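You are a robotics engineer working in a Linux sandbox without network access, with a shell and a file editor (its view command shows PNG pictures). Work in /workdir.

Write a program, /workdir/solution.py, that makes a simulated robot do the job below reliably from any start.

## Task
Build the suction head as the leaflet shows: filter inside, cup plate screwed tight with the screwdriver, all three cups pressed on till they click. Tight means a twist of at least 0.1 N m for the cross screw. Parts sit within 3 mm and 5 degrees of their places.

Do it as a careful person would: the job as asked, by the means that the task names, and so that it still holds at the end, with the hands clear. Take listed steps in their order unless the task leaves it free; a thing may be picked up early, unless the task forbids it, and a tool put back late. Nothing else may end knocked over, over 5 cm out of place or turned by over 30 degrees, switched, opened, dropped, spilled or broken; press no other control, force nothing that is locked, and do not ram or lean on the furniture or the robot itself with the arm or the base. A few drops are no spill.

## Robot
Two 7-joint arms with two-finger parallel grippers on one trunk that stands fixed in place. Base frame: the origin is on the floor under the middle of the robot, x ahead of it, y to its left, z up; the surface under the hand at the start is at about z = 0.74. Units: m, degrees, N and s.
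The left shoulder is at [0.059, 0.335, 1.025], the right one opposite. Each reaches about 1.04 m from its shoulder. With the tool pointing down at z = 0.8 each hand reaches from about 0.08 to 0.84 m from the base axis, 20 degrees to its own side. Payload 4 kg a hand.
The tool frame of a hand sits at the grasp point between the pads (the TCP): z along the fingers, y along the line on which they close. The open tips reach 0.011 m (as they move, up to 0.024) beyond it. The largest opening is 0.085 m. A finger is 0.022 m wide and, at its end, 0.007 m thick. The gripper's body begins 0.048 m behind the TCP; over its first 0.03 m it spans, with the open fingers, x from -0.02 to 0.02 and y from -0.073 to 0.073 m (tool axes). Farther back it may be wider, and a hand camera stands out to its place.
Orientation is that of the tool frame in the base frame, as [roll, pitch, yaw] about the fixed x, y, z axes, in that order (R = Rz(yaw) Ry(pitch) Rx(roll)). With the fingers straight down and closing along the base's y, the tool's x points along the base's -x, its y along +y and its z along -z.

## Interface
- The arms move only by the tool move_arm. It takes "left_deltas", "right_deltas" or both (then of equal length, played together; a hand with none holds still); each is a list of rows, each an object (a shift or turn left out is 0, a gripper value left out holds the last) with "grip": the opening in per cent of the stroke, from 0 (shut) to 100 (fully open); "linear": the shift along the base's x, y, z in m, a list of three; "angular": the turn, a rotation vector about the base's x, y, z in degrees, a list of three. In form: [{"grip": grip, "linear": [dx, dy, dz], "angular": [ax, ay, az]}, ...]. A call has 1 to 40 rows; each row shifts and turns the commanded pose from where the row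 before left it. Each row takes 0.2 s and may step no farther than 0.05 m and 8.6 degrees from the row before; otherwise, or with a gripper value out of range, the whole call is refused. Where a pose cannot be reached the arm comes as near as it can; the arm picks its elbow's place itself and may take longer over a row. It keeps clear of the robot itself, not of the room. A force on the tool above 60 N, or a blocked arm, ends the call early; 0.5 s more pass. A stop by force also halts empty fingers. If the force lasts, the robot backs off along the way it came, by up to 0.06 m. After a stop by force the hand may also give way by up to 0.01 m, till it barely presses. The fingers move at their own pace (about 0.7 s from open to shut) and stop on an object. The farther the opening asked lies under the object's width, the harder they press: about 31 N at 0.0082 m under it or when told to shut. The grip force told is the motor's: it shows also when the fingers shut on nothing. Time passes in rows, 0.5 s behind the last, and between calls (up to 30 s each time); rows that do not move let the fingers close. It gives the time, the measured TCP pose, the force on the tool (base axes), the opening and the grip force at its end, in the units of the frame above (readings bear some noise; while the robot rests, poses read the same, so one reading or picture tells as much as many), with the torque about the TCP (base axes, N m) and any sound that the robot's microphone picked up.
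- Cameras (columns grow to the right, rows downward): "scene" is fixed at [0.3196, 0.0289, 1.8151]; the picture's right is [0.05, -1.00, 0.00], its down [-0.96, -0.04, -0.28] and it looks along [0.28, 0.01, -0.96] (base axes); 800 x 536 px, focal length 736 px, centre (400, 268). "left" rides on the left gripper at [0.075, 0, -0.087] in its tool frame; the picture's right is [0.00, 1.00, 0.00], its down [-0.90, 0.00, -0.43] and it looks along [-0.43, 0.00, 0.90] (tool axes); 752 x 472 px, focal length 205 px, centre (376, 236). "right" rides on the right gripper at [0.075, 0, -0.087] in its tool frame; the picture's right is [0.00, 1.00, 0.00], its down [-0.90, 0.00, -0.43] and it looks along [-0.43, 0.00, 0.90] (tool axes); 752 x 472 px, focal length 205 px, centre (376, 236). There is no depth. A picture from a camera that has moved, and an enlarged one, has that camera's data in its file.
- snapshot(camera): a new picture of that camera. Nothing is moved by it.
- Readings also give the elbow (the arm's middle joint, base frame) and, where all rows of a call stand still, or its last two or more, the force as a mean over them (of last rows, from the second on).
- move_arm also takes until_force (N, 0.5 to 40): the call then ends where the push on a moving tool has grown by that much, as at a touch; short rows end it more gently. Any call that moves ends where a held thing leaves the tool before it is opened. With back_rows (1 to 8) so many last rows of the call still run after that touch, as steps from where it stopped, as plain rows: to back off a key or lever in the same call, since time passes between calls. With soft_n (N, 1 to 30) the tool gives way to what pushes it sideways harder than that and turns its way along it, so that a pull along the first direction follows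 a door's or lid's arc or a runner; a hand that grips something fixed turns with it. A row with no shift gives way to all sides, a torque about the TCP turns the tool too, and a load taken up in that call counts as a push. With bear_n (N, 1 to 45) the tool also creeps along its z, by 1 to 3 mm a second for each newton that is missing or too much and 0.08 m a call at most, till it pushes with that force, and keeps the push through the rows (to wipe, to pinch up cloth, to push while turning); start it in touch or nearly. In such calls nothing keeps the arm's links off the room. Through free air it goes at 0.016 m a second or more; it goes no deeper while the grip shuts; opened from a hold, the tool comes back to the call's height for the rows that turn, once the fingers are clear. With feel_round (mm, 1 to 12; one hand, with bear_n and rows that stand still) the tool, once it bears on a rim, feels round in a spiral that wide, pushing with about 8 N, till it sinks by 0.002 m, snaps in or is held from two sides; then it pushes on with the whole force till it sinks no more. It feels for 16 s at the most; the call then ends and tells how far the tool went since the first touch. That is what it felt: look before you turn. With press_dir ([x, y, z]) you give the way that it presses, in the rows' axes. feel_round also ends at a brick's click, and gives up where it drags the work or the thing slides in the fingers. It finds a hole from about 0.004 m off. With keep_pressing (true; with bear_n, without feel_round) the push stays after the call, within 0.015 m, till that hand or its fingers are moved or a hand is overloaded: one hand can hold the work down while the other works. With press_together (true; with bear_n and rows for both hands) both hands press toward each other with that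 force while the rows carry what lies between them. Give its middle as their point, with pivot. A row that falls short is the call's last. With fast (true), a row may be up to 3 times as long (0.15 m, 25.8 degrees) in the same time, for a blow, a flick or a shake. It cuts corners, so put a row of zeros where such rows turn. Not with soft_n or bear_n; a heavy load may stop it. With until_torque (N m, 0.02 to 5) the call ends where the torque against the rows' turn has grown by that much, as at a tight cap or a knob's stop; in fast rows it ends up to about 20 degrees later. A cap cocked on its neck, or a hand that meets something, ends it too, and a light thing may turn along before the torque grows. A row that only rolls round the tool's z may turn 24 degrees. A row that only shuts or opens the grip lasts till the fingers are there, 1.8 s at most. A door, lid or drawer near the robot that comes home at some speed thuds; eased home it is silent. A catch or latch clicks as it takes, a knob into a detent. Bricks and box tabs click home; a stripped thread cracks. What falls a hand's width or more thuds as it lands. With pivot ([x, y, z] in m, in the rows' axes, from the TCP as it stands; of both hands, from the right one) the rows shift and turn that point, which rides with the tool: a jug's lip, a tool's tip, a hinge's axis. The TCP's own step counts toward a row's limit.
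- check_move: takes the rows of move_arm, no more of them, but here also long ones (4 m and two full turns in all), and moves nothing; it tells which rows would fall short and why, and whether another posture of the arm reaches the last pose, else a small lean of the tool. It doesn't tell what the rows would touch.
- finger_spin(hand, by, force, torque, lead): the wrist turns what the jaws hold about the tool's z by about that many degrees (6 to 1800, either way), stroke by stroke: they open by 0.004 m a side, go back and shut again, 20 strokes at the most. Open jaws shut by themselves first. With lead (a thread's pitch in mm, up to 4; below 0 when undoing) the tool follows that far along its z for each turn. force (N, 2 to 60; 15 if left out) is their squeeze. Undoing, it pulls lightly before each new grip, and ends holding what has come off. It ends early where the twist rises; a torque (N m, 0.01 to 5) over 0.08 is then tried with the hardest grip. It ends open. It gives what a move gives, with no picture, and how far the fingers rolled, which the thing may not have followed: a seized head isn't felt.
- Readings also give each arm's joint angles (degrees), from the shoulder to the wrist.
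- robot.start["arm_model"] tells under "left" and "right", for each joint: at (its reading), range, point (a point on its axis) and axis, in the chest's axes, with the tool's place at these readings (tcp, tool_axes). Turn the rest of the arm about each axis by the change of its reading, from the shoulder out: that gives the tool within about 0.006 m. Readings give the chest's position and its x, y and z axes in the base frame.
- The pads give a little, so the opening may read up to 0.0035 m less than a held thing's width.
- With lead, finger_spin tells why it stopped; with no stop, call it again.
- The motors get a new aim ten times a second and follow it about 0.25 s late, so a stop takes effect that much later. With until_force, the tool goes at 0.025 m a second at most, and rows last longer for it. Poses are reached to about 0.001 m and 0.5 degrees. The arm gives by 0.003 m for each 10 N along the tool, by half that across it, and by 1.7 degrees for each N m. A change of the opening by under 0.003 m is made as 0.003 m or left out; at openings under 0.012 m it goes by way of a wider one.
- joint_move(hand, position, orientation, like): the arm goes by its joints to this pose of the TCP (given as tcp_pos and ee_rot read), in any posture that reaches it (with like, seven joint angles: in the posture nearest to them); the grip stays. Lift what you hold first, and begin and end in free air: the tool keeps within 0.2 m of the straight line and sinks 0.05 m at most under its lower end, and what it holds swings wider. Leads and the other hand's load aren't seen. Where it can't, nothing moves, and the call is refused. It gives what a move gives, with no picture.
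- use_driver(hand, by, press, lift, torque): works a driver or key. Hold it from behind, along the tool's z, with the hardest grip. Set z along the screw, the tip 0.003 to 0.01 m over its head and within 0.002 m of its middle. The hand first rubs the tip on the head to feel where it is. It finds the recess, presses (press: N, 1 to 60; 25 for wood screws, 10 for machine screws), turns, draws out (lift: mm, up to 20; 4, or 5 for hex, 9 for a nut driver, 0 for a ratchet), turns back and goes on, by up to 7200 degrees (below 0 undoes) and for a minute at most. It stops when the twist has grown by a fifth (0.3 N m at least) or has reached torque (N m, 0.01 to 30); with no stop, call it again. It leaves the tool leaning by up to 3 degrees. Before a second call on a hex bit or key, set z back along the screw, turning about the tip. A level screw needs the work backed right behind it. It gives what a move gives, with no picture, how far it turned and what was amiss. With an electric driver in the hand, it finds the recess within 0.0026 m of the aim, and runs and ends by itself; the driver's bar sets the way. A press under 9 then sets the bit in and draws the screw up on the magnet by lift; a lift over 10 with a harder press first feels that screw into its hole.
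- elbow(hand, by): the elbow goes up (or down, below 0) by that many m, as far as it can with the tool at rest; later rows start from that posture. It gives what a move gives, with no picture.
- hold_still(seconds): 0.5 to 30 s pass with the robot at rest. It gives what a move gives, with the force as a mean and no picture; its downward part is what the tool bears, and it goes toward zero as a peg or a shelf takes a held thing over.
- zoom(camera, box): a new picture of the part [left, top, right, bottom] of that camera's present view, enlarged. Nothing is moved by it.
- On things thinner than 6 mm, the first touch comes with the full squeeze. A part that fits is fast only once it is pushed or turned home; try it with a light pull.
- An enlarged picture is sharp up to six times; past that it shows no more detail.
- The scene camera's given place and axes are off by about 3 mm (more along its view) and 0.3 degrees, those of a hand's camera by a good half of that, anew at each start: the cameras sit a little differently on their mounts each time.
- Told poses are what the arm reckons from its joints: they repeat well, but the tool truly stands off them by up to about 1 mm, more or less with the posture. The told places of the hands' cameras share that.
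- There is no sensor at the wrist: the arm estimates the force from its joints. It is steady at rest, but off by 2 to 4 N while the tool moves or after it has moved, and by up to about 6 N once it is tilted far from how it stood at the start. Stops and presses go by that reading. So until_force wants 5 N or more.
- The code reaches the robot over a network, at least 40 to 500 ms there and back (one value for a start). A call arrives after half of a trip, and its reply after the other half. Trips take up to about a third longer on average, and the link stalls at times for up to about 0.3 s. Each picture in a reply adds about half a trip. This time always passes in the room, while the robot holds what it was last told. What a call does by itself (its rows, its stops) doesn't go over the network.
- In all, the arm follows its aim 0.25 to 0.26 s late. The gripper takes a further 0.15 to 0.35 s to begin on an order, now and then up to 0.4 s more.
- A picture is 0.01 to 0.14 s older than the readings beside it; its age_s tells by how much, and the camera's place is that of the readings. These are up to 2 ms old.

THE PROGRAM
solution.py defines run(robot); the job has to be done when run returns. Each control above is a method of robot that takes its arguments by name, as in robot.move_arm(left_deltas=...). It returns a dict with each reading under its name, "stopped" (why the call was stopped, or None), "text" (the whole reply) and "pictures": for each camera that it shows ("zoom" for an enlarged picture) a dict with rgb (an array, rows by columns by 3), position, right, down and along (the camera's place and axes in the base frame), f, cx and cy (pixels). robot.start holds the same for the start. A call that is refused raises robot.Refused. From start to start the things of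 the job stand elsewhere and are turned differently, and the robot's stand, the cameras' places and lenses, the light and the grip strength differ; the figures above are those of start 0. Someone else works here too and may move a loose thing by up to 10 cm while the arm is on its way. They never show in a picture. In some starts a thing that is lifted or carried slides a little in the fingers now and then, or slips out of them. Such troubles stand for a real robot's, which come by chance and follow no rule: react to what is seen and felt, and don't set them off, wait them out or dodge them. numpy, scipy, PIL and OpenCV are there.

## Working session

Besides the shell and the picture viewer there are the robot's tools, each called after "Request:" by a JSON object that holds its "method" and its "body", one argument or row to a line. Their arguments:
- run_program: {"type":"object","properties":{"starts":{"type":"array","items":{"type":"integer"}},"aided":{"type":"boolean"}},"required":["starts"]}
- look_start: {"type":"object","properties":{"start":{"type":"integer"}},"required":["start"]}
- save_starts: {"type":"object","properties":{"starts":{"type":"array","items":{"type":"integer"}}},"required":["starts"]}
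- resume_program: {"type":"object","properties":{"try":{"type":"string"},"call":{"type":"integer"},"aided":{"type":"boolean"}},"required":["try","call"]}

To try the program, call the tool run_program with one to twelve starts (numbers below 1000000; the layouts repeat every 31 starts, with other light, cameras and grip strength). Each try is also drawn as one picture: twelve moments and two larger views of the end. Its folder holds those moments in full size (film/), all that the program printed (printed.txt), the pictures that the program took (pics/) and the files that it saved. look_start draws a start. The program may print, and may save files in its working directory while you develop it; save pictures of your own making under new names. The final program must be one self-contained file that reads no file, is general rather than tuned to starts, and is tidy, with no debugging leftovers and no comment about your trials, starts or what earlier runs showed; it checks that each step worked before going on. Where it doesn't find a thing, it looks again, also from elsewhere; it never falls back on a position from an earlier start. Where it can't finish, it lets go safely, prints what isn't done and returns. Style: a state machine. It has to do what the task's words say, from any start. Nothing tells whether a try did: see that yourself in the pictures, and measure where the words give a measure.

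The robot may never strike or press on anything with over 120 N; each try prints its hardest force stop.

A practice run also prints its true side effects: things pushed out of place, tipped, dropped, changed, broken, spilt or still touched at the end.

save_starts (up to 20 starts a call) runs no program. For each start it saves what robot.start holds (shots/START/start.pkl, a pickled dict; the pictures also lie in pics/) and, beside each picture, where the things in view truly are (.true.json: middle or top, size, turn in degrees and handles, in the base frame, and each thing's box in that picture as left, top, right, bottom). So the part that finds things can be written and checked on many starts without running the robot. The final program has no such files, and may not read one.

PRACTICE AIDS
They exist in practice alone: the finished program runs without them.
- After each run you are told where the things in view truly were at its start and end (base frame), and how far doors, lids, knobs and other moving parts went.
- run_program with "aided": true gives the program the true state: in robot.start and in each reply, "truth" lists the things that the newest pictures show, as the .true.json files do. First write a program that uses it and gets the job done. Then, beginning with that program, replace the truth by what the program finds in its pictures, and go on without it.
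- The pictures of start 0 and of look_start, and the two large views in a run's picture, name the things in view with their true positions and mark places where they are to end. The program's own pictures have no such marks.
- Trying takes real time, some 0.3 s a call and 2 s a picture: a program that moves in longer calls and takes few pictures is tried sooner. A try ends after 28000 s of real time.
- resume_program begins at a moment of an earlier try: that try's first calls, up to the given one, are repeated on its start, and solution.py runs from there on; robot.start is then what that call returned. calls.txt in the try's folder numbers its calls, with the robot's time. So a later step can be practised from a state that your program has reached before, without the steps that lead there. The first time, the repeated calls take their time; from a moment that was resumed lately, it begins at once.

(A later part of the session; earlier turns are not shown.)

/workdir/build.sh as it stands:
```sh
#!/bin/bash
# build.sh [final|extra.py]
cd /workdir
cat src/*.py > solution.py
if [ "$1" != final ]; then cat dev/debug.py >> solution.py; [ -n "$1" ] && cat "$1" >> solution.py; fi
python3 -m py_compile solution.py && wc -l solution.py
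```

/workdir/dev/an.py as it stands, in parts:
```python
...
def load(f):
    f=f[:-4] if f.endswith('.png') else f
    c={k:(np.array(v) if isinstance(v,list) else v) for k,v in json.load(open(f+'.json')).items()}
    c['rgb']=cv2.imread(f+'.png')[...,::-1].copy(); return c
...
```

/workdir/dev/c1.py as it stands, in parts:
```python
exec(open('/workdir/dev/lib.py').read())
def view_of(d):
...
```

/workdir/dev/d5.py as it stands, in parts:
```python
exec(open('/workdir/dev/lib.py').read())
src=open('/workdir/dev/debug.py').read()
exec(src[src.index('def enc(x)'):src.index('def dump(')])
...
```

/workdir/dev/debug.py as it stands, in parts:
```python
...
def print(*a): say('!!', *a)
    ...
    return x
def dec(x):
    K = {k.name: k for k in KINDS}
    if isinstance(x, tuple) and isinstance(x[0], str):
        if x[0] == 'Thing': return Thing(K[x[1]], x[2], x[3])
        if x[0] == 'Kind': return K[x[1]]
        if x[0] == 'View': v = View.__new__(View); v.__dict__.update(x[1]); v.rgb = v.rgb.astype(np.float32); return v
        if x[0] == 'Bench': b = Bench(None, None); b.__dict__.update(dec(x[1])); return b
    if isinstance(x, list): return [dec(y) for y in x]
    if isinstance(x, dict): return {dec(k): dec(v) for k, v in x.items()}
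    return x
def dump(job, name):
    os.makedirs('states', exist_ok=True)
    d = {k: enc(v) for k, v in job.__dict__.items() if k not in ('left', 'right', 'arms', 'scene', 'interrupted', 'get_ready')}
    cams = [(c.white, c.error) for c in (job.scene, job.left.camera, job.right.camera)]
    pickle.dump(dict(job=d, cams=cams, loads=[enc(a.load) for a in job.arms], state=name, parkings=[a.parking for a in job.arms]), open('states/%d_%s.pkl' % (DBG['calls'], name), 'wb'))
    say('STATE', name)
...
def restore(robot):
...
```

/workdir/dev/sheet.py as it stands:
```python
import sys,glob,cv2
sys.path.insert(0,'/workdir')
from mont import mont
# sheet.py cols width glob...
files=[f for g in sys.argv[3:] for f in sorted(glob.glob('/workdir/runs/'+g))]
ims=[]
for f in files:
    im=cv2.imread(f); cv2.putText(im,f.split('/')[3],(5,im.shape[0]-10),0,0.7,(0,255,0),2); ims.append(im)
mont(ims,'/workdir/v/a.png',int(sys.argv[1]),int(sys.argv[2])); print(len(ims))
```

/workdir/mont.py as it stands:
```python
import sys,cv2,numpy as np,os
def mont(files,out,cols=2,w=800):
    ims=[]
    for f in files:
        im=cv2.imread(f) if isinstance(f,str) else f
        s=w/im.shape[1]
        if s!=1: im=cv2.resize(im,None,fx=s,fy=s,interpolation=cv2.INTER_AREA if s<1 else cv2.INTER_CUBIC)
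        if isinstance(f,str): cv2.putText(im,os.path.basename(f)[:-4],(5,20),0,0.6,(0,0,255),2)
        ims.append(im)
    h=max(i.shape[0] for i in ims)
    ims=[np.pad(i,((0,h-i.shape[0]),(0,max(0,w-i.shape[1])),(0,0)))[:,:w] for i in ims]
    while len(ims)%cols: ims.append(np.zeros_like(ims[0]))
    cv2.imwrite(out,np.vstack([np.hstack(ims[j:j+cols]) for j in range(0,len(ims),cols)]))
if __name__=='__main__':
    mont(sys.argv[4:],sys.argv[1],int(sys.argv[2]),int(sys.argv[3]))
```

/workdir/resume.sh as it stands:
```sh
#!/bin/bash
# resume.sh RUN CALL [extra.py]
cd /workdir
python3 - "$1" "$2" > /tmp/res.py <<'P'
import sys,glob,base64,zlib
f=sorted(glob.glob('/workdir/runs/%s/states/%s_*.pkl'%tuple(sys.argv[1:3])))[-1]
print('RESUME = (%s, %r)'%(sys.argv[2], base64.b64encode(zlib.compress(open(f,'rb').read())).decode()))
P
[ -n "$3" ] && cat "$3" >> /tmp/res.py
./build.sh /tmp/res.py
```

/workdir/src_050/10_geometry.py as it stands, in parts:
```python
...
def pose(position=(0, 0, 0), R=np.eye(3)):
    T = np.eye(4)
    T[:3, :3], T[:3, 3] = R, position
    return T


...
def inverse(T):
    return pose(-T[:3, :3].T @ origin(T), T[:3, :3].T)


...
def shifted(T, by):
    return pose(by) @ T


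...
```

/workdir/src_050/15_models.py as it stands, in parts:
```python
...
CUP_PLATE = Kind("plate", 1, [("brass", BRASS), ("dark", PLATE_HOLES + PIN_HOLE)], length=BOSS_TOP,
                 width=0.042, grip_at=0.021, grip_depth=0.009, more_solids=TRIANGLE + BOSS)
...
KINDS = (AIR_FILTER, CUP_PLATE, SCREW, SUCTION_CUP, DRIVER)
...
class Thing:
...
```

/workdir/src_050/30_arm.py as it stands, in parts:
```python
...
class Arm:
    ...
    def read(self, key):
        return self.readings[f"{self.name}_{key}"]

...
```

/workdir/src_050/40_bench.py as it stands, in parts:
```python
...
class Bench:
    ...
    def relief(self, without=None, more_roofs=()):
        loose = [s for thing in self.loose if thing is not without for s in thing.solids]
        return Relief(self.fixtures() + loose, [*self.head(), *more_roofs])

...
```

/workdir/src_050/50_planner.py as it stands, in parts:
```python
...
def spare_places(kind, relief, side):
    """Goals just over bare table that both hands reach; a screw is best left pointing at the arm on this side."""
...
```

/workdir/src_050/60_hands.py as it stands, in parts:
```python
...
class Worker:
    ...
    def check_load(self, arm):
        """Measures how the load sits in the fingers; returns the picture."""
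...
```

```bash
cd /workdir; ls runs/054_start106 runs/054_start106/pics; wc -l runs/054_start106/calls.txt; sed -n 170,430p runs/054_start106/calls.txt | cut -c1-170
```

```text
runs/054_start106:
calls.txt
dbg
film
film.png
log.txt
moves.txt
pics
printed.txt
solution.py

runs/054_start106/pics:
469_scene.json
469_scene.png
470_left.json
470_left.png
471_right.json
471_right.png
424 runs/054_start106/calls.txt
170 245.9 s move_arm
171 247.3 s move_arm
172 249.6 s move_arm
173 250.8 s move_arm
174 251.9 s hold_still
175 254.1 s move_arm
176 255.2 s hold_still
177 255.4 s check_move
178 260.4 s move_arm
179 260.5 s snapshot
180 260.6 s zoom
181 260.8 s zoom
182 269.2 s move_arm
183 269.4 s check_move
184 276.7 s move_arm
185 277.9 s hold_still
186 277.9 s zoom
187 279.8 s move_arm
188 280.9 s hold_still
189 282.1 s move_arm
190 283.2 s hold_still
191 284.4 s move_arm
192 287.7 s move_arm
193 288.9 s hold_still
194 290.0 s move_arm
195 291.2 s hold_still
196 292.4 s move_arm
197 293.5 s hold_still
198 294.7 s move_arm
199 295.8 s move_arm
200 297.4 s move_arm
201 298.5 s hold_still
202 298.7 s check_move
203 307.3 s move_arm
204 308.7 s move_arm
205 312.4 s move_arm
206 313.5 s move_arm
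207 314.6 s hold_still
208 316.8 s move_arm
209 317.9 s hold_still
210 318.1 s check_move
211 321.9 s move_arm
212 321.9 s snapshot
213 322.1 s zoom
214 330.4 s move_arm
215 330.6 s check_move
216 334.3 s move_arm
217 335.4 s hold_still
218 335.5 s zoom
219 337.5 s move_arm
220 338.7 s hold_still
221 339.8 s move_arm
222 341.0 s hold_still
223 342.1 s move_arm
224 345.5 s move_arm
225 346.6 s hold_still
226 347.8 s move_arm
227 348.9 s hold_still
228 350.1 s move_arm
229 351.2 s hold_still
230 352.4 s move_arm
231 354.0 s move_arm
232 355.6 s move_arm
233 356.7 s hold_still
234 356.9 s check_move
235 364.1 s move_arm
236 368.0 s move_arm
237 369.2 s move_arm
238 370.3 s hold_still
239 372.5 s move_arm
240 373.6 s hold_still
241 373.8 s check_move
242 376.5 s move_arm
243 376.6 s snapshot
244 376.7 s zoom
245 382.5 s snapshot
246 384.4 s move_arm
247 384.5 s check_move
248 387.7 s move_arm
249 388.9 s hold_still
250 388.9 s zoom
251 391.0 s move_arm
252 392.1 s hold_still
253 393.3 s move_arm
254 394.4 s hold_still
255 395.6 s move_arm
256 399.0 s move_arm
257 400.1 s hold_still
258 401.3 s move_arm
259 402.4 s hold_still
260 403.6 s move_arm
261 404.7 s hold_still
262 405.9 s move_arm
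263 407.7 s move_arm
264 409.3 s move_arm
265 410.5 s hold_still
266 410.6 s check_move
267 418.8 s move_arm
268 420.0 s hold_still
269 420.1 s zoom
270 422.2 s move_arm
271 423.3 s hold_still
272 424.5 s move_arm
273 425.6 s hold_still
274 426.8 s move_arm
275 429.4 s move_arm
276 431.2 s move_arm
277 432.3 s hold_still
278 433.5 s move_arm
279 434.6 s hold_still
280 435.8 s move_arm
281 436.9 s hold_still
282 438.1 s move_arm
283 439.9 s move_arm
284 441.2 s move_arm
285 442.4 s hold_still
286 443.5 s move_arm
287 444.7 s hold_still
288 445.8 s move_arm
289 447.0 s hold_still
290 448.1 s move_arm
291 450.7 s move_arm
292 452.2 s move_arm
293 453.4 s hold_still
294 454.5 s move_arm
295 455.7 s hold_still
296 456.9 s move_arm
297 458.1 s hold_still
298 459.2 s move_arm
299 461.6 s move_arm
300 463.1 s move_arm
301 464.2 s hold_still
302 465.4 s move_arm
303 466.6 s hold_still
304 468.6 s move_arm
305 470.2 s move_arm
306 471.3 s hold_still
307 472.5 s move_arm
308 473.6 s hold_still
309 474.8 s move_arm
310 475.9 s hold_still
311 477.2 s move_arm
312 479.2 s move_arm
313 480.5 s move_arm
314 481.7 s hold_still
315 482.8 s move_arm
316 484.0 s hold_still
317 485.1 s move_arm
318 486.3 s hold_still
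319 487.4 s move_arm
320 489.7 s move_arm
321 491.1 s move_arm
322 492.2 s hold_still
323 493.4 s move_arm
324 494.5 s hold_still
325 495.6 s move_arm
326 496.8 s hold_still
327 499.1 s move_arm
328 500.6 s move_arm
329 501.8 s hold_still
330 502.9 s move_arm
331 504.1 s hold_still
332 505.2 s move_arm
333 506.4 s hold_still
334 507.5 s move_arm
335 509.8 s move_arm
336 511.2 s move_arm
337 512.3 s hold_still
338 513.5 s move_arm
339 514.6 s hold_still
340 515.8 s move_arm
341 516.9 s hold_still
342 518.1 s move_arm
343 520.4 s move_arm
344 521.7 s move_arm
345 522.9 s hold_still
346 524.0 s move_arm
347 525.2 s hold_still
348 526.3 s move_arm
349 527.5 s hold_still
350 528.6 s move_arm
351 530.6 s move_arm
352 532.0 s move_arm
353 533.2 s hold_still
354 534.3 s move_arm
355 535.5 s hold_still
356 536.6 s move_arm
357 537.8 s hold_still
358 538.9 s move_arm
359 541.2 s move_arm
360 542.6 s move_arm
361 543.7 s hold_still
362 544.9 s move_arm
363 546.0 s hold_still
364 547.2 s move_arm
365 548.3 s hold_still
366 549.5 s move_arm
367 551.7 s move_arm
368 553.1 s move_arm
369 554.2 s hold_still
370 555.4 s move_arm
371 556.5 s hold_still
372 557.7 s move_arm
373 558.8 s hold_still
374 560.0 s move_arm
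375 562.2 s move_arm
376 563.8 s move_arm
377 564.9 s hold_still
378 566.1 s move_arm
379 567.2 s hold_still
380 570.0 s move_arm
381 571.7 s move_arm
382 572.9 s hold_still
383 574.0 s move_arm
384 575.1 s hold_still
385 576.3 s move_arm
386 577.5 s hold_still
387 578.6 s move_arm
388 580.7 s move_arm
389 582.1 s move_arm
390 583.2 s hold_still
391 584.4 s move_arm
392 585.5 s hold_still
393 586.7 s move_arm
394 587.8 s hold_still
395 589.0 s move_arm
396 591.1 s move_arm
397 592.5 s move_arm
398 593.6 s hold_still
399 594.8 s move_arm
400 595.9 s hold_still
401 597.1 s move_arm
402 598.2 s hold_still
403 599.4 s move_arm
404 601.5 s move_arm
405 602.8 s move_arm
406 604.0 s hold_still
407 605.1 s move_arm
408 606.3 s hold_still
409 607.4 s move_arm
410 608.6 s hold_still
411 609.7 s move_arm
412 611.9 s move_arm
413 613.2 s move_arm
414 614.4 s hold_still
415 616.2 s move_arm
416 617.3 s hold_still
417 619.1 s move_arm
418 620.3 s hold_still
419 622.1 s move_arm
420 623.2 s hold_still
421 623.3 s snapshot
422 623.4 s snapshot
423 623.4 s snapshot
424 624.5 s hold_still
```

View /workdir/runs/054_start106/film.png

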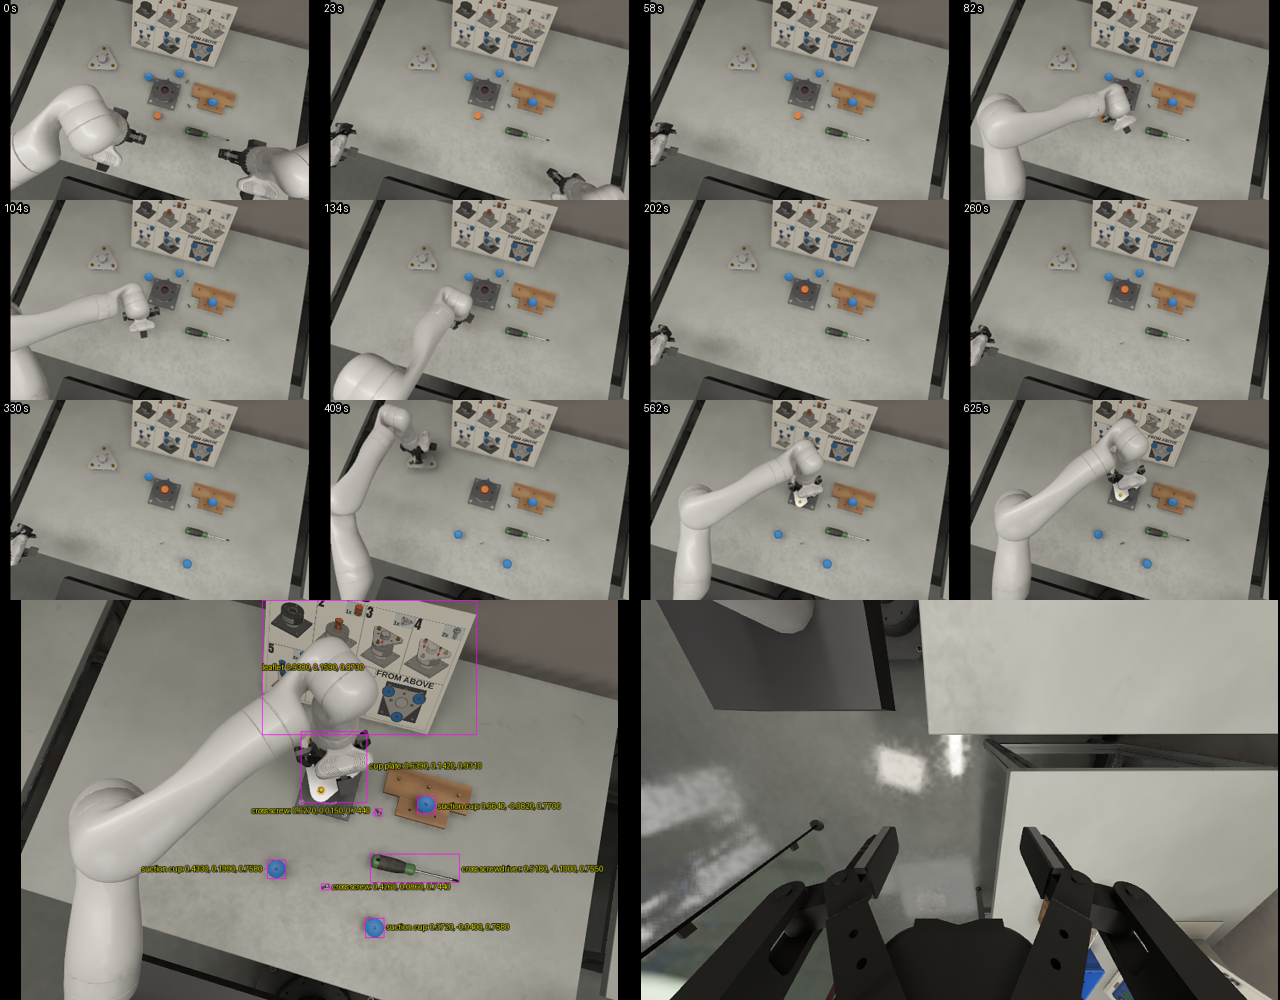

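Request:
{"method": "resume_program", "body": {
  "try": "052_start106",
  "call": 269,
  "aided": true
}}

```text
start 106: the program ran to its end; ended at 421 s after 4 calls; force stops 0; side effects: sh plate is still touched; picture: runs/055_start106/film.png
truly, at the start (base frame, m): air filter middle [0.538, 0.141, 0.759], turned 57.0 degrees; cup plate middle [0.727, 0.461, 0.755], turned -16.0 degrees; cross screw middle [0.742, 0.052, 0.744], turned -111.0 degrees; cross screw middle [0.627, 0.015, 0.744], turned 96.0 degrees; suction cup middle [0.702, 0.233, 0.758], turned 125.0 degrees; suction cup middle [0.76, 0.098, 0.758], turned -95.0 degrees; suction cup middle [0.664, -0.082, 0.77], turned -144.0 degrees; cross screwdriver middle [0.518, -0.1, 0.755], turned -87.0 degrees
truly, at the end (base frame, m): cup plate middle [0.634, 0.139, 0.865], turned -90.0 degrees; cross screw middle [0.426, 0.086, 0.744], turned 26.0 degrees; cross screw middle [0.627, 0.015, 0.744], turned 96.0 degrees; suction cup middle [0.433, 0.199, 0.758], turned 66.0 degrees; suction cup middle [0.372, -0.04, 0.758], turned 123.0 degrees; suction cup middle [0.664, -0.082, 0.77], turned -144.0 degrees; leaflet middle [0.938, 0.159, 0.873], turned -89.0 degrees; cross screwdriver middle [0.518, -0.1, 0.755], turned -87.0 degrees
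1.55 times; it has an f, cx and cy of its own
t: 421.4
left_tcp_pos: [0.649, 0.1397, 0.8843]
left_ee_rot: [179.7, -0.1, -149.3]
left_wrist_force: [-0.4, -1.6, -2.7]
left_mean force: [-0.43, -1.66, -2.71]
left_torque: [0.24, -0.06, 0.1]
left_opening: 0.042
left_gripper_force: 27.2
left_joint angles: [-3.0, 61.9, -59.2, 57.1, 49.7, 83.3, 105.6]
left_elbow: [0.428, 0.3572, 1.2281]
right_tcp_pos: [0.2801, -0.5506, 0.9504]
right_ee_rot: [179.9, -0.4, 89.9]
right_wrist_force: [0.9, -1.5, 0.2]
right_mean force: [0.88, -1.51, 0.16]
right_torque: [0.18, 0.15, 0.08]
right_opening: 0.0853
right_gripper_force: 0.0
right_joint angles: [-61.1, 8.5, -17.4, 117.2, 2.6, 54.9, 132.3]
right_elbow: [0.084, -0.3861, 1.4411]
chest position: [-0.0, -0.0001, 1.0248]
chest axes: [[1.0, 0.0, -0.0001], [0.0, 1.0, 0.0], [0.0001, 0.0, 1.0]]
```

Request:
{"method": "resume_program", "body": {
  "try": "052_start106",
  "call": 275,
  "aided": true
}}

```text
start 106: the program ran to its end; ended at 431 s after 4 calls; force stops 0; side effects: sh plate is still touched; picture: runs/056_start106/film.png
truly, at the start (base frame, m): air filter middle [0.538, 0.141, 0.759], turned 57.0 degrees; cup plate middle [0.727, 0.461, 0.755], turned -16.0 degrees; cross screw middle [0.742, 0.052, 0.744], turned -111.0 degrees; cross screw middle [0.627, 0.015, 0.744], turned 96.0 degrees; suction cup middle [0.702, 0.233, 0.758], turned 125.0 degrees; suction cup middle [0.76, 0.098, 0.758], turned -95.0 degrees; suction cup middle [0.664, -0.082, 0.77], turned -144.0 degrees; cross screwdriver middle [0.518, -0.1, 0.755], turned -87.0 degrees
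truly, at the end (base frame, m): cup plate middle [0.635, 0.14, 0.83], turned -90.0 degrees; cross screw middle [0.426, 0.086, 0.744], turned 26.0 degrees; cross screw middle [0.627, 0.015, 0.744], turned 96.0 degrees; suction cup middle [0.433, 0.199, 0.758], turned 66.0 degrees; suction cup middle [0.372, -0.04, 0.758], turned 123.0 degrees; suction cup middle [0.664, -0.082, 0.77], turned -144.0 degrees; cross screwdriver middle [0.518, -0.1, 0.755], turned -87.0 degrees; leaflet middle [0.938, 0.159, 0.873], turned -89.0 degrees
t: 429.9
left_tcp_pos: [0.6494, 0.1406, 0.8491]
left_ee_rot: [180.0, -0.3, -149.3]
left_wrist_force: [-2.3, -0.9, -3.4]
left_torque: [0.01, -0.08, 0.05]
left_opening: 0.042
left_gripper_force: 27.4
left_joint angles: [-3.7, 63.9, -57.9, 60.0, 50.5, 78.9, 104.6]
left_elbow: [0.4341, 0.362, 1.215]
right_tcp_pos: [0.28, -0.5508, 0.9503]
right_ee_rot: [179.8, -0.4, 89.9]
right_wrist_force: [0.4, -1.7, 0.7]
right_torque: [0.23, 0.07, 0.12]
right_opening: 0.0853
right_gripper_force: 0.0
right_joint angles: [-61.1, 8.5, -17.4, 117.2, 2.6, 54.9, 132.3]
right_elbow: [0.0839, -0.3859, 1.4409]
left joints allow a turn about the tool's z of: [70.0, -330.0]
chest position: [-0.0001, -0.0001, 1.0248]
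chest axes: [[1.0, 0.0, 0.0], [0.0, 1.0, 0.0], [0.0, 0.0, 1.0]]
stopped in row 13 (left hand): the force on the tool changed by as much as was asked; the commanded pose now lies on the row's line, as far along as the tool got
t: 431.2
left_tcp_pos: [0.6495, 0.1406, 0.8491]
left_ee_rot: [-179.9, -0.3, -149.2]
left_wrist_force: [-2.4, -0.9, -3.9]
left_mean force: [-2.38, -0.91, -3.8]
left_torque: [-0.02, -0.08, 0.06]
left_opening: 0.042
left_gripper_force: 28.0
left_joint angles: [-3.7, 63.9, -57.9, 60.1, 50.5, 78.8, 104.6]
left_elbow: [0.4339, 0.3631, 1.2148]
right_tcp_pos: [0.28, -0.5508, 0.9503]
right_ee_rot: [179.9, -0.4, 89.9]
right_wrist_force: [0.4, -1.6, 0.7]
right_mean force: [0.34, -1.68, 0.67]
right_torque: [0.23, 0.07, 0.12]
right_opening: 0.0853
right_gripper_force: 0.0
right_joint angles: [-61.1, 8.5, -17.4, 117.2, 2.6, 54.9, 132.3]
right_elbow: [0.0839, -0.3859, 1.4409]
chest position: [-0.0, -0.0001, 1.0248]
chest axes: [[1.0, 0.0, -0.0001], [0.0, 1.0, 0.0], [0.0001, 0.0, 1.0]]
```

Request:
{"method": "resume_program", "body": {
  "try": "052_start106",
  "call": 283,
  "aided": true
}}

```text
start 106: the program ran to its end; ended at 442 s after 4 calls; force stops 0; side effects: sh plate is still touched; picture: runs/057_start106/film.png
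truly, at the start (base frame, m): air filter middle [0.538, 0.141, 0.759], turned 57.0 degrees; cup plate middle [0.727, 0.461, 0.755], turned -16.0 degrees; cross screw middle [0.742, 0.052, 0.744], turned -111.0 degrees; cross screw middle [0.627, 0.015, 0.744], turned 96.0 degrees; suction cup middle [0.702, 0.233, 0.758], turned 125.0 degrees; suction cup middle [0.76, 0.098, 0.758], turned -95.0 degrees; suction cup middle [0.664, -0.082, 0.77], turned -144.0 degrees; cross screwdriver middle [0.518, -0.1, 0.755], turned -87.0 degrees
truly, at the end (base frame, m): cup plate middle [0.634, 0.14, 0.832], turned -90.0 degrees; cross screw middle [0.426, 0.086, 0.744], turned 26.0 degrees; cross screw middle [0.627, 0.015, 0.744], turned 96.0 degrees; suction cup middle [0.433, 0.199, 0.758], turned 66.0 degrees; suction cup middle [0.372, -0.04, 0.758], turned 123.0 degrees; suction cup middle [0.664, -0.082, 0.77], turned -144.0 degrees; cross screwdriver middle [0.518, -0.1, 0.755], turned -87.0 degrees; leaflet middle [0.938, 0.159, 0.873], turned -89.0 degrees
t: 440.9
left_tcp_pos: [0.649, 0.1406, 0.8521]
left_ee_rot: [179.6, -0.6, -149.2]
left_wrist_force: [2.2, -1.2, -5.3]
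left_torque: [0.17, -0.03, 0.04]
left_opening: 0.042
left_gripper_force: 27.4
left_joint angles: [-3.3, 63.7, -57.5, 59.2, 49.9, 79.7, 105.0]
left_elbow: [0.4341, 0.36, 1.216]
right_tcp_pos: [0.28, -0.5509, 0.9503]
right_ee_rot: [179.9, -0.4, 89.9]
right_wrist_force: [0.6, -2.0, 0.2]
right_torque: [0.28, 0.01, 0.12]
right_opening: 0.0853
right_gripper_force: 0.0
right_joint angles: [-61.1, 8.5, -17.4, 117.2, 2.6, 54.9, 132.3]
right_elbow: [0.0839, -0.3859, 1.4409]
left joints allow a turn about the tool's z of: [70.0, -330.0]
chest position: [-0.0, -0.0001, 1.0248]
chest axes: [[1.0, 0.0, -0.0001], [0.0, 1.0, 0.0], [0.0001, 0.0, 1.0]]
stopped in row 9 (left hand): the force on the tool changed by as much as was asked; the commanded pose now lies on the row's line, as far along as the tool got
t: 442.3
left_tcp_pos: [0.6489, 0.1406, 0.8522]
left_ee_rot: [179.6, -0.5, -149.2]
left_wrist_force: [3.1, -1.2, -5.5]
left_mean force: [3.01, -1.25, -5.41]
left_torque: [0.16, -0.05, 0.04]
left_opening: 0.042
left_gripper_force: 27.8
left_joint angles: [-3.3, 63.7, -57.5, 59.3, 49.9, 79.6, 105.0]
left_elbow: [0.4341, 0.36, 1.216]
right_tcp_pos: [0.2801, -0.5508, 0.9503]
right_ee_rot: [179.9, -0.4, 89.9]
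right_wrist_force: [0.5, -2.1, 0.3]
right_mean force: [0.52, -2.11, 0.2]
right_torque: [0.29, 0.0, 0.11]
right_opening: 0.0853
right_gripper_force: 0.1
right_joint angles: [-61.1, 8.5, -17.4, 117.2, 2.6, 54.9, 132.3]
right_elbow: [0.0839, -0.3859, 1.4409]
chest position: [-0.0, -0.0001, 1.0248]
chest axes: [[1.0, 0.0, -0.0002], [0.0, 1.0, 0.0], [0.0002, 0.0, 1.0]]
```

```bash
cd /workdir; grep -h "load plate" runs/0[2-5]*/log.txt | sed 's/.*load plate//' | awk '{print}' | sed 's/at \[[^]]*\]//' | cut -c1-150 | tail -50; ls runs/053_start106/states
cat > dev/x_plate.py <<'E'

def run(robot):
    job = restore(robot); arm = job.left
    T = pose([0.649, 0.1397, 0.8843 - 0.035], arm.pose[:3, :3])
    for dx, dy in ((0, 0), (0.0008, 0.0008)):
        arm.load = Thing(CUP_PLATE, inverse(T) @ shifted(job.bench.housing, [dx, dy, 0]))
        job.check_load(arm)
E
./resume.sh 053_start106 206 dev/x_plate.py
```

```text
 q0.52  tilt 0 yaw -90.1 | off [0.1 0.  0.9] tilt 0 yaw -90.0 moved [ 0.2  0.2 -0.5] [-0.6 -0.3 -0.4] open 0.0419
 q0.73  tilt 1 yaw -92.4 | off [0.2 0.  1.3] tilt 0 yaw -92.0 moved [-0.5 -0.1  0.4] [-0.2 -0.3  2.2] open 0.0422
 q0.75  tilt 4 yaw -88.9 | off [-0.3  0.3  0. ] tilt 4 yaw -88.0 moved [-0.5  0.2 -0.3] [ 0.  -3.5 -1.8] open 0.0416
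 q0.70  tilt 0 yaw -90.6 | off [ 1.  -0.8  1.1] tilt 0 yaw -91.0 moved [ 0.4  0.5 -0.4] [-0.   0.5 -0.2] open 0.0419
 q0.55  tilt 1 yaw -90.3 | off [ 0.1 -0.1  0.7] tilt 0 yaw -90.0 moved [ 0.5  0.  -1. ] [-0.6 -0.4 -0.3] open 0.0419
 q0.59  tilt 1 yaw -89.7 | off [1.6 1.  0.9] tilt 1 yaw -90.0 moved [ 1.3 -0.2 -0.9] [ 0.1  0.5 -0.2] open 0.0416
 q0.69  tilt 1 yaw -90.4 | off [ 0.9 -0.1  0.9] tilt 0 yaw -91.0 moved [ 0.4  0.5 -0.6] [ 0.1  0.4 -0.1] open 0.0419
 q0.56  tilt 1 yaw -90.3 | off [0.4 0.2 1. ] tilt 0 yaw -90.0 moved [ 0.6  0.  -0.1] [-0.5 -0.5 -0.1] open 0.0419
 q0.72  tilt 0 yaw -90.7 | off [0.7 0.4 0.7] tilt 0 yaw -91.0 moved [-0.  -0.  -0.7] [ 0.1 -0.3  0. ] open 0.0422
 q0.69  tilt 1 yaw -90.1 | off [ 0.1  0.5 -0.5] tilt 1 yaw -90.0 moved [-1.7 -0.3  0. ] [-0.2  0.7 -0.1] open 0.0416
 q0.60  tilt 3 yaw -89.8 | off [ 1.2 -0.8  0.1] tilt 0 yaw -90.0 moved [-0.3  0.7 -0.6] [-0.4  2.3 -0.4] open 0.042
 q0.56  tilt 1 yaw -91.5 | off [0.7 0.8 1.8] tilt 0 yaw -91.0 moved [ 0.8 -0.   1.6] [ 0.7 -0.7  0.9] open 0.0417
 q0.76  tilt 0 yaw -90.7 | off [1.  0.2 0.7] tilt 0 yaw -91.0 moved [ 0.1 -0.1 -0.6] [-0.1 -0.3  0.2] open 0.042
 q0.68  tilt 1 yaw -91.2 | off [0.9 0.5 1.4] tilt 0 yaw -90.0 moved [ 0.1 -0.3 -1.3] [ 0.  -0.9  0.7] open 0.042
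 q0.59  tilt 1 yaw -86.9 | off [ 0.  -0.   0.4] tilt 0 yaw -86.0 moved [1.1 0.4 1.1] [-0.1  1.5 -3.6] open 0.0411
 q0.55  tilt 0 yaw -89.9 | off [ 0.1 -0.3  1.8] tilt 0 yaw -90.0 moved [-0.2 -0.1 -1.3] [-0.4 -0.1  0.1] open 0.0419
 q0.57  tilt 0 yaw -90.6 moved [ 0.5 -0.2 -0.6] [-0.1 -0.1  0.1] open 0.042
 q0.78  tilt 0 yaw -90.6 | off [ 0.2 -0.2  0.7] tilt 0 yaw -90.0 moved [ 0.8  0.1 -0.6] [ 0.2 -0.3  0.3] open 0.042
 q0.59  tilt 2 yaw -86.7 | off [0.1 0.1 1. ] tilt 0 yaw -86.0 moved [-0.3  0.4  1.9] [-0.3  1.9 -3.9] open 0.0411
 q0.69  tilt 0 yaw -90.6 | off [ 0.2 -0.6  1.1] tilt 0 yaw -91.0 moved [ 0.4  0.1 -0.7] [ 0.2  0.  -0.2] open 0.0416
 q0.69  tilt 0 yaw -89.5 | off [0.7 0.4 0.1] tilt 0 yaw -90.0 moved [-0.3  0.3 -0.5] [ 0.2  0.4 -0.4] open 0.0422
 q0.70  tilt 1 yaw -89.9 | off [ 1.5 -0.6  1.3] tilt 1 yaw -90.0 moved [ 0.2  0.6 -0.2] [-1.2 -0.3 -0.4] open 0.0421
 q0.66  tilt 1 yaw -90.4 | off [ 0.2 -0.3  2.2] tilt 0 yaw -91.0 moved [0.1 0.3 1.2] [ 0.6  0.3 -0.4] open 0.0415
 q0.70  tilt 1 yaw -90.4 | off [-0.7 -0.7  0.7] tilt 0 yaw -91.0 moved [ 0.2  0.1 -1. ] [ 0.  -0.6 -0.3] open 0.0416
 q0.56  tilt 0 yaw -90.7 | off [0.9 0.8 0.8] tilt 0 yaw -90.0 moved [ 0.7 -0.  -0.2] [-0.1  0.3  0.3] open 0.042
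 q0.64  tilt 0 yaw -91.3 | off [1.2 0.8 0.5] tilt 0 yaw -91.0 moved [ 0.3 -0.8 -0.4] [-0.3 -0.2  0.6] open 0.0418
 q0.57  tilt 1 yaw -90.3 | off [0.1 0.7 0.3] tilt 1 yaw -90.0 moved [-0.1  0.  -0.2] [-0.6  0.1 -0.1] open 0.0422
 q0.53  tilt 1 yaw -90.1 | off [ 0.9 -0.1  0.6] tilt 0 yaw -90.0 moved [ 0.7 -0.3 -0.5] [0.  0.2 0.1] open 0.0419
 q0.54  tilt 0 yaw -90.3 | off [-0.2 -0.3  1.1] tilt 0 yaw -90.0 moved [ 0.2 -0.   0.4] [-0.3 -0.2  0.1] open 0.042
 q0.65  tilt 0 yaw -89.9 | off [ 1.3 -0.5  1.6] tilt 0 yaw -90.0 moved [-0.3  1.1 -1.2] [ 0.1  0.4 -0.4] open 0.0421
 q0.50  tilt 5 yaw -90.4 | off [ 0.  -0.3  8. ] tilt 0 yaw -91.0 moved [ 1.7 -0.2 -6.3] [ 0.2 -5.  -0.2] open 0.042
 q0.57  tilt 0 yaw -90.7 | off [0.2 0.4 1.4] tilt 0 yaw -91.0 moved [ 0.8 -0.2 -0.5] [-0.3 -0.3 -0.1] open 0.042
 q0.71  tilt 0 yaw -89.7 | off [ 1.2  0.6 -0.1] tilt 1 yaw -90.0 moved [ 0.5 -0.6 -0.4] [-0.1 -0.  -0.2] open 0.0421
 q0.54  tilt 0 yaw -90.3 | off [ 0.4 -0.1  1.1] tilt 0 yaw -90.0 moved [-0.4 -0.2  0.1] [-0.4 -0.2  0.1] open 0.042
 q0.71  tilt 1 yaw -90.0 | off [-0.2  0.   0.5] tilt 1 yaw -90.0 moved [ 0.8 -0.3  0.1] [-0.6 -0.6 -0.7] open 0.042
 q0.57  tilt 1 yaw -90.1 | off [-0.7  0.1  0.6] tilt 0 yaw -90.0 moved [-0.5  0.5 -0.4] [-0.8 -0.1  0. ] open 0.042
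 q0.70  tilt 0 yaw -90.5 | off [-1.  -0.2  0.2] tilt 0 yaw -91.0 moved [ 0.3  0.1 -0.5] [-0.  -0.6 -0.3] open 0.0416
 q0.62  tilt 1 yaw -90.3 | off [0.2 0.1 1.4] tilt 0 yaw -90.0 moved [ 0.5  0.2 -1. ] [-0.  -0.8  0.1] open 0.042
121_clear_round_housing.pkl
146_clear_round_housing.pkl
178_clear_round_housing.pkl
182_seat_plate.pkl
206_seat_plate.pkl
252_seat_plate.pkl
256_stand_screw.pkl
301_stand_screw.pkl
375_stand_screw.pkl
437_stand_screw.pkl
444_take_driver.pkl
44_insert_filter.pkl
484_tighten.pkl
639_tighten.pkl
792_return_driver.pkl
822_press_cup.pkl
85_insert_filter.pkl
866_press_cup.pkl
89_clear_round_housing.pkl
917_press_cup.pkl
994_press_cup.pkl
2293 solution.py
```

Request:
{"method": "resume_program", "body": {
  "try": "052_start106",
  "call": 269,
  "aided": true
}}

```text
start 106: the program ran to its end; ended at 422 s after 6 calls; force stops 0; side effects: sh plate is still touched; picture: runs/058_start106/film.png
truly, at the start (base frame, m): air filter middle [0.538, 0.141, 0.759], turned 57.0 degrees; cup plate middle [0.727, 0.461, 0.755], turned -16.0 degrees; cross screw middle [0.742, 0.052, 0.744], turned -111.0 degrees; cross screw middle [0.627, 0.015, 0.744], turned 96.0 degrees; suction cup middle [0.702, 0.233, 0.758], turned 125.0 degrees; suction cup middle [0.76, 0.098, 0.758], turned -95.0 degrees; suction cup middle [0.664, -0.082, 0.77], turned -144.0 degrees; cross screwdriver middle [0.518, -0.1, 0.755], turned -87.0 degrees
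truly, at the end (base frame, m): cup plate middle [0.634, 0.139, 0.865], turned -90.0 degrees; cross screw middle [0.426, 0.086, 0.744], turned 26.0 degrees; cross screw middle [0.627, 0.015, 0.744], turned 96.0 degrees; suction cup middle [0.433, 0.199, 0.758], turned 66.0 degrees; suction cup middle [0.372, -0.04, 0.758], turned 123.0 degrees; suction cup middle [0.664, -0.082, 0.77], turned -144.0 degrees; leaflet middle [0.938, 0.159, 0.873], turned -89.0 degrees; cross screwdriver middle [0.518, -0.1, 0.755], turned -87.0 degrees
```

```bash
cd /workdir; cat runs/058_start106/log.txt; ls runs/058_start106/dbg; grep "load plate" runs/0[2-5]*/log.txt | grep "off \[ 0.  -0.3  8"; python3 dev/sheet.py 2 750 '058_start106/dbg/*.jpg' '053_start106/dbg/*load_plate.jpg'
```

```text
[211 422s]   load plate q0.55 at [0.6345 0.1401 0.8655] tilt 1 yaw -90.9 | off [0.5 1.1 0.5] tilt 0 yaw -90.0 moved [ 0.7 -0.5 -0.8] [ 0.4 -0.9  0.6] open 0.042
[212 422s]   load plate q0.56 at [0.6343 0.1396 0.866 ] tilt 0 yaw -90.4 | off [0.3 0.6 1. ] tilt 0 yaw -90.0 moved [ 2.2 -1.  -1. ] [ 0.1 -0.2  0. ] open 0.042
001_load_plate.jpg
001_load_plate.pkl
002_load_plate.jpg
002_load_plate.pkl
runs/034_start16/log.txt:[210 312s]   load plate q0.50 at [0.584  0.0897 0.87  ] tilt 5 yaw -90.4 | off [ 0.  -0.3  8. ] tilt 0 yaw -91.0 moved [ 1.7 -0.2 -6.3] [ 0.2 -5.  -0.2] open 0.042
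3
```

View /workdir/v/a.png

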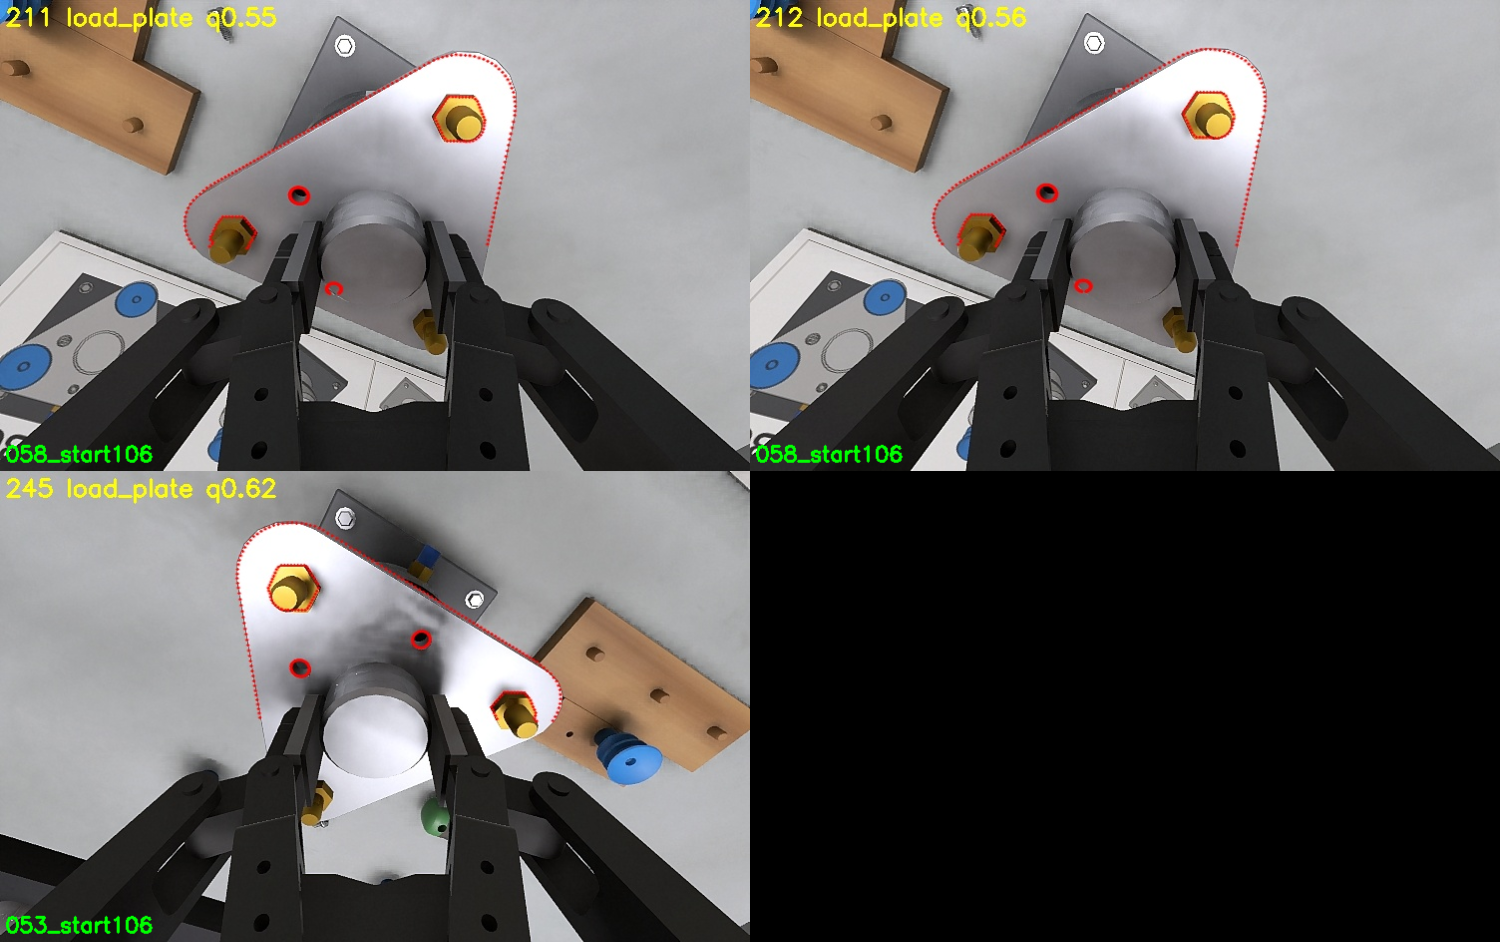

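```bash
cd /workdir; cat > dev/peek.py <<'E'

def run(robot):
    builtins.print([l for l in robot.start['text'].split('\n') if l.startswith(('left_tcp', 'left_ee', 'left_wr', 'stopped'))])
E
./build.sh dev/peek.py
```

```text
2288 solution.py
```

Request:
{"method": "resume_program", "body": {
  "try": "052_start106",
  "call": 274
}}

```text
start 106: the program ran to its end; ended at 427 s after 0 calls; force stops 0; side effects: sh plate is still touched; picture: runs/059_start106/film.png
truly, at the start (base frame, m): air filter middle [0.538, 0.141, 0.759], turned 57.0 degrees; cup plate middle [0.727, 0.461, 0.755], turned -16.0 degrees; cross screw middle [0.742, 0.052, 0.744], turned -111.0 degrees; cross screw middle [0.627, 0.015, 0.744], turned 96.0 degrees; suction cup middle [0.702, 0.233, 0.758], turned 125.0 degrees; suction cup middle [0.76, 0.098, 0.758], turned -95.0 degrees; suction cup middle [0.664, -0.082, 0.77], turned -144.0 degrees; cross screwdriver middle [0.518, -0.1, 0.755], turned -87.0 degrees
truly, at the end (base frame, m): cup plate middle [0.635, 0.14, 0.846], turned -90.0 degrees; cross screw middle [0.426, 0.086, 0.744], turned 26.0 degrees; cross screw middle [0.627, 0.015, 0.744], turned 96.0 degrees; suction cup middle [0.433, 0.199, 0.758], turned 66.0 degrees; suction cup middle [0.372, -0.04, 0.758], turned 123.0 degrees; suction cup middle [0.664, -0.082, 0.77], turned -144.0 degrees; leaflet middle [0.938, 0.159, 0.873], turned -89.0 degrees; cross screwdriver middle [0.518, -0.1, 0.755], turned -87.0 degrees
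['left_tcp_pos: [0.6493, 0.1407, 0.8655]', 'left_ee_rot: [-179.9, -0.3, -149.3]', 'left_wrist_force: [0.9, -0.8, -2.9]']
```

Request:
{"method": "resume_program", "body": {
  "try": "052_start106",
  "call": 277
}}

```text
start 106: the program ran to its end; ended at 433 s after 0 calls; force stops 0; side effects: sh plate is still touched; picture: runs/060_start106/film.png
truly, at the start (base frame, m): air filter middle [0.538, 0.141, 0.759], turned 57.0 degrees; cup plate middle [0.727, 0.461, 0.755], turned -16.0 degrees; cross screw middle [0.742, 0.052, 0.744], turned -111.0 degrees; cross screw middle [0.627, 0.015, 0.744], turned 96.0 degrees; suction cup middle [0.702, 0.233, 0.758], turned 125.0 degrees; suction cup middle [0.76, 0.098, 0.758], turned -95.0 degrees; suction cup middle [0.664, -0.082, 0.77], turned -144.0 degrees; cross screwdriver middle [0.518, -0.1, 0.755], turned -87.0 degrees
truly, at the end (base frame, m): cup plate middle [0.635, 0.14, 0.842], turned -90.0 degrees; cross screw middle [0.426, 0.086, 0.744], turned 26.0 degrees; cross screw middle [0.627, 0.015, 0.744], turned 96.0 degrees; suction cup middle [0.433, 0.199, 0.758], turned 66.0 degrees; suction cup middle [0.372, -0.04, 0.758], turned 123.0 degrees; suction cup middle [0.664, -0.082, 0.77], turned -144.0 degrees; leaflet middle [0.938, 0.159, 0.873], turned -89.0 degrees; cross screwdriver middle [0.518, -0.1, 0.755], turned -87.0 degrees
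['left_tcp_pos: [0.6493, 0.1409, 0.8609]', 'left_ee_rot: [-179.9, -0.3, -149.3]', 'left_wrist_force: [-1.2, -1.6, -4.2]']
```

Request:
{"method": "resume_program", "body": {
  "try": "052_start106",
  "call": 282
}}

```text
start 106: the program ran to its end; ended at 439 s after 0 calls; force stops 0; side effects: sh plate is still touched; picture: runs/061_start106/film.png
truly, at the start (base frame, m): air filter middle [0.538, 0.141, 0.759], turned 57.0 degrees; cup plate middle [0.727, 0.461, 0.755], turned -16.0 degrees; cross screw middle [0.742, 0.052, 0.744], turned -111.0 degrees; cross screw middle [0.627, 0.015, 0.744], turned 96.0 degrees; suction cup middle [0.702, 0.233, 0.758], turned 125.0 degrees; suction cup middle [0.76, 0.098, 0.758], turned -95.0 degrees; suction cup middle [0.664, -0.082, 0.77], turned -144.0 degrees; cross screwdriver middle [0.518, -0.1, 0.755], turned -87.0 degrees
truly, at the end (base frame, m): cup plate middle [0.633, 0.141, 0.842], turned -90.0 degrees; cross screw middle [0.426, 0.086, 0.744], turned 26.0 degrees; cross screw middle [0.627, 0.015, 0.744], turned 96.0 degrees; suction cup middle [0.433, 0.199, 0.758], turned 66.0 degrees; suction cup middle [0.372, -0.04, 0.758], turned 123.0 degrees; suction cup middle [0.664, -0.082, 0.77], turned -144.0 degrees; leaflet middle [0.938, 0.159, 0.873], turned -89.0 degrees; cross screwdriver middle [0.518, -0.1, 0.755], turned -87.0 degrees
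['left_tcp_pos: [0.6476, 0.141, 0.8612]', 'left_ee_rot: [179.6, -0.2, -149.3]', 'left_wrist_force: [0.9, -1.0, -4.4]']
```

```bash
cd /workdir; for f in runs/0[2-5]*/log.txt; do awk -v f=$f '/load plate/{p=1} /STATE/{p=0} p&&/poke/{sub(/.*poke/,""); print}' $f | tr '\n' ';' | cut -c1-300; done | grep . | head -60
cat > /tmp/t.py <<'E'
exec(open('/workdir/dev/lib.py').read())
src=open('/workdir/dev/debug.py').read(); exec(src[src.index('def dec(x)'):src.index('def dump(')])
d=pickle.load(open('/workdir/runs/053_start106/states/206_seat_plate.pkl','rb')); b=dec(d['job'])['bench']
for k in KINDS[:4]: print(k.name, round(k.radius,3), len(spare_places(k,b.relief(),1)))
E
python3 /tmp/t.py; python3 dev/sheet.py 3 500 '053_start106/dbg/*hand_screw.jpg' '053_start106/dbg/*load_screw.jpg'
```

```text
 True [-0.2  0.3  0.7] [0.0, 0.3, -1.1]; False [ 0.2 -0.  -2.4] [-2.3, -5.2, 1.1]; False [ 0.2  0.6 -2.8] [3.6, 1.4, 1.8]; True [0.1 0.1 7.9] [1.5, 1.3, 0.3];
 True [0.1 0.2 0.9] [0.3, -1.5, -2.2]; False [-0.9  0.6 -2.9] [-5.4, -1.5, -2.5]; False [-0.3  1.1 -2. ] [-3.6, 3.8, -1.0];
 True [-0.8  0.5  4.6] [-0.5, 0.6, -4.3]; True [-1.3  0.4  0.6] [1.2, 1.0, 0.1]; True [ 0.6 -0.7  4.9] [1.0, 0.2, 4.0]; True [-1.4 -0.1  4.8] [0.9, 0.1, 4.1]; True [-0.3  0.2  4.9] [1.1, 1.1, 4.6]; True [-0.4 -1.1  5.1] [0.5, -0.1, 3.6]; True [1.1 1.1 5.4] [2.6, -1.4, 4.2]; True [ 0.5 -1.3  4.9] [2.
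 True [0.3 0.7 0.6] [-1.1, -1.0, -1.7]; False [-1.2 -0.7 -2.8] [-2.0, -0.3, 0.5]; False [ 0.  -0.7 -1.2] [-1.3, -0.3, 1.7];
 True [0.  0.3 1.1] [1.7, -0.4, -1.3];
 True [0.3 0.  0.9] [1.2, -0.9, -1.2];
 True [0.2 0.6 0.7] [-0.6, 0.1, -0.5];
 True [-0.3  0.7  0.5] [0.0, -0.4, -1.3];
 True [0.  0.2 0.7] [1.7, -2.0, -1.2];
 True [-0.   0.6 -0.1] [-1.1, 0.9, -1.1];
 True [ 0.4 -0.3  0.6] [2.2, 1.4, -2.9];
 True [ 0.5 -0.7  2.7] [-1.3, -0.8, -2.0]; True [-0.1 -0.2  2.6] [0.7, -3.7, -0.7]; True [0.3 0.6 2.6] [-3.0, -4.4, -1.6]; True [0.1 0.  2.8] [0.0, -2.1, -0.1]; True [0.6 0.3 2.6] [1.0, -1.0, -2.1]; True [ 0.6 -0.3  9.5] [1.2, -1.3, -3.5]; True [0.6 0.5 2.8] [-2.1, -2.5, -1.4]; True [0.1 0.5 2.4] [1
 True [0.3 0.2 0.5] [-0.2, -0.4, -1.2];
 True [0.2 0.3 1.5] [-1.2, -0.2, -1.5];
 True [-0.1 -0.1  0.8] [0.2, -0.5, -0.6];
 True [-0.3  0.1  1.3] [0.9, -1.0, -1.9];
 True [ 0.4 -0.2  0.4] [-1.3, -1.6, -2.8];
 True [-0.1  0.3  0.7] [-0.2, 0.1, -1.2];
 True [0.2 0.5 1. ] [0.6, -0.4, -0.8];
 True [0.3 0.2 1.1] [1.3, 0.3, -0.8];
 True [ 0.1 -0.3  0.3] [-0.3, -0.2, 0.1];
 True [0.5 0.3 1.8] [-0.2, 1.4, -1.2];
 True [0.2 0.6 2.1] [1.4, 0.5, -1.2];
 True [-0.2  0.3  0.5] [-0.5, -0.9, -1.3];
 True [ 0.1 -0.2  0.6] [-0.6, 0.1, -1.1];
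 True [0.2 0.2 0.3] [1.3, 1.5, -1.9];
 True [-0.2  0.4  0.8] [0.6, -0.7, -0.5];
 True [-0.   0.2  1.2] [1.2, 0.1, -1.7];
 True [-0.5 -0.2  0.8] [1.4, 0.8, -0.5];
 True [0.4 0.3 1.6] [0.6, 1.1, -1.3];
 True [-0.  -0.   9.2] [3.1, -0.3, -2.1]; True [-0.3  0.7  9.4] [4.7, -3.0, -0.3]; True [-0.1  0.3  9.3] [0.9, -0.5, -1.3]; True [-0.2 -0.3  9.3] [0.1, 3.2, 0.2]; True [ 0.4  0.4 15.3] [-1.7, 0.8, -3.2]; True [ 1.  -0.5 16.6] [1.2, 0.3, -2.9]; True [ 0.5 -0.4 16. ] [-0.1, -0.2, -2.2]; True [-1.5  0.
 True [0.2 0.1 0.1] [-0.3, 1.0, -0.6];
 True [ 0.3 -0.1  0.7] [-1.3, 0.3, -3.8];
 True [-0.1  0.2  0.8] [0.6, 0.8, -0.4];
 True [-0.4  0.7  1.1] [0.1, 2.3, -1.9];
 True [-0.3  0.4  0.5] [-0.9, -1.0, -1.9];
 True [0.3 0.3 1.1] [-2.4, -1.6, -4.1];
filter 0.025 144
plate 0.08 24
screw 0.01 192
cup 0.027 96
8
```

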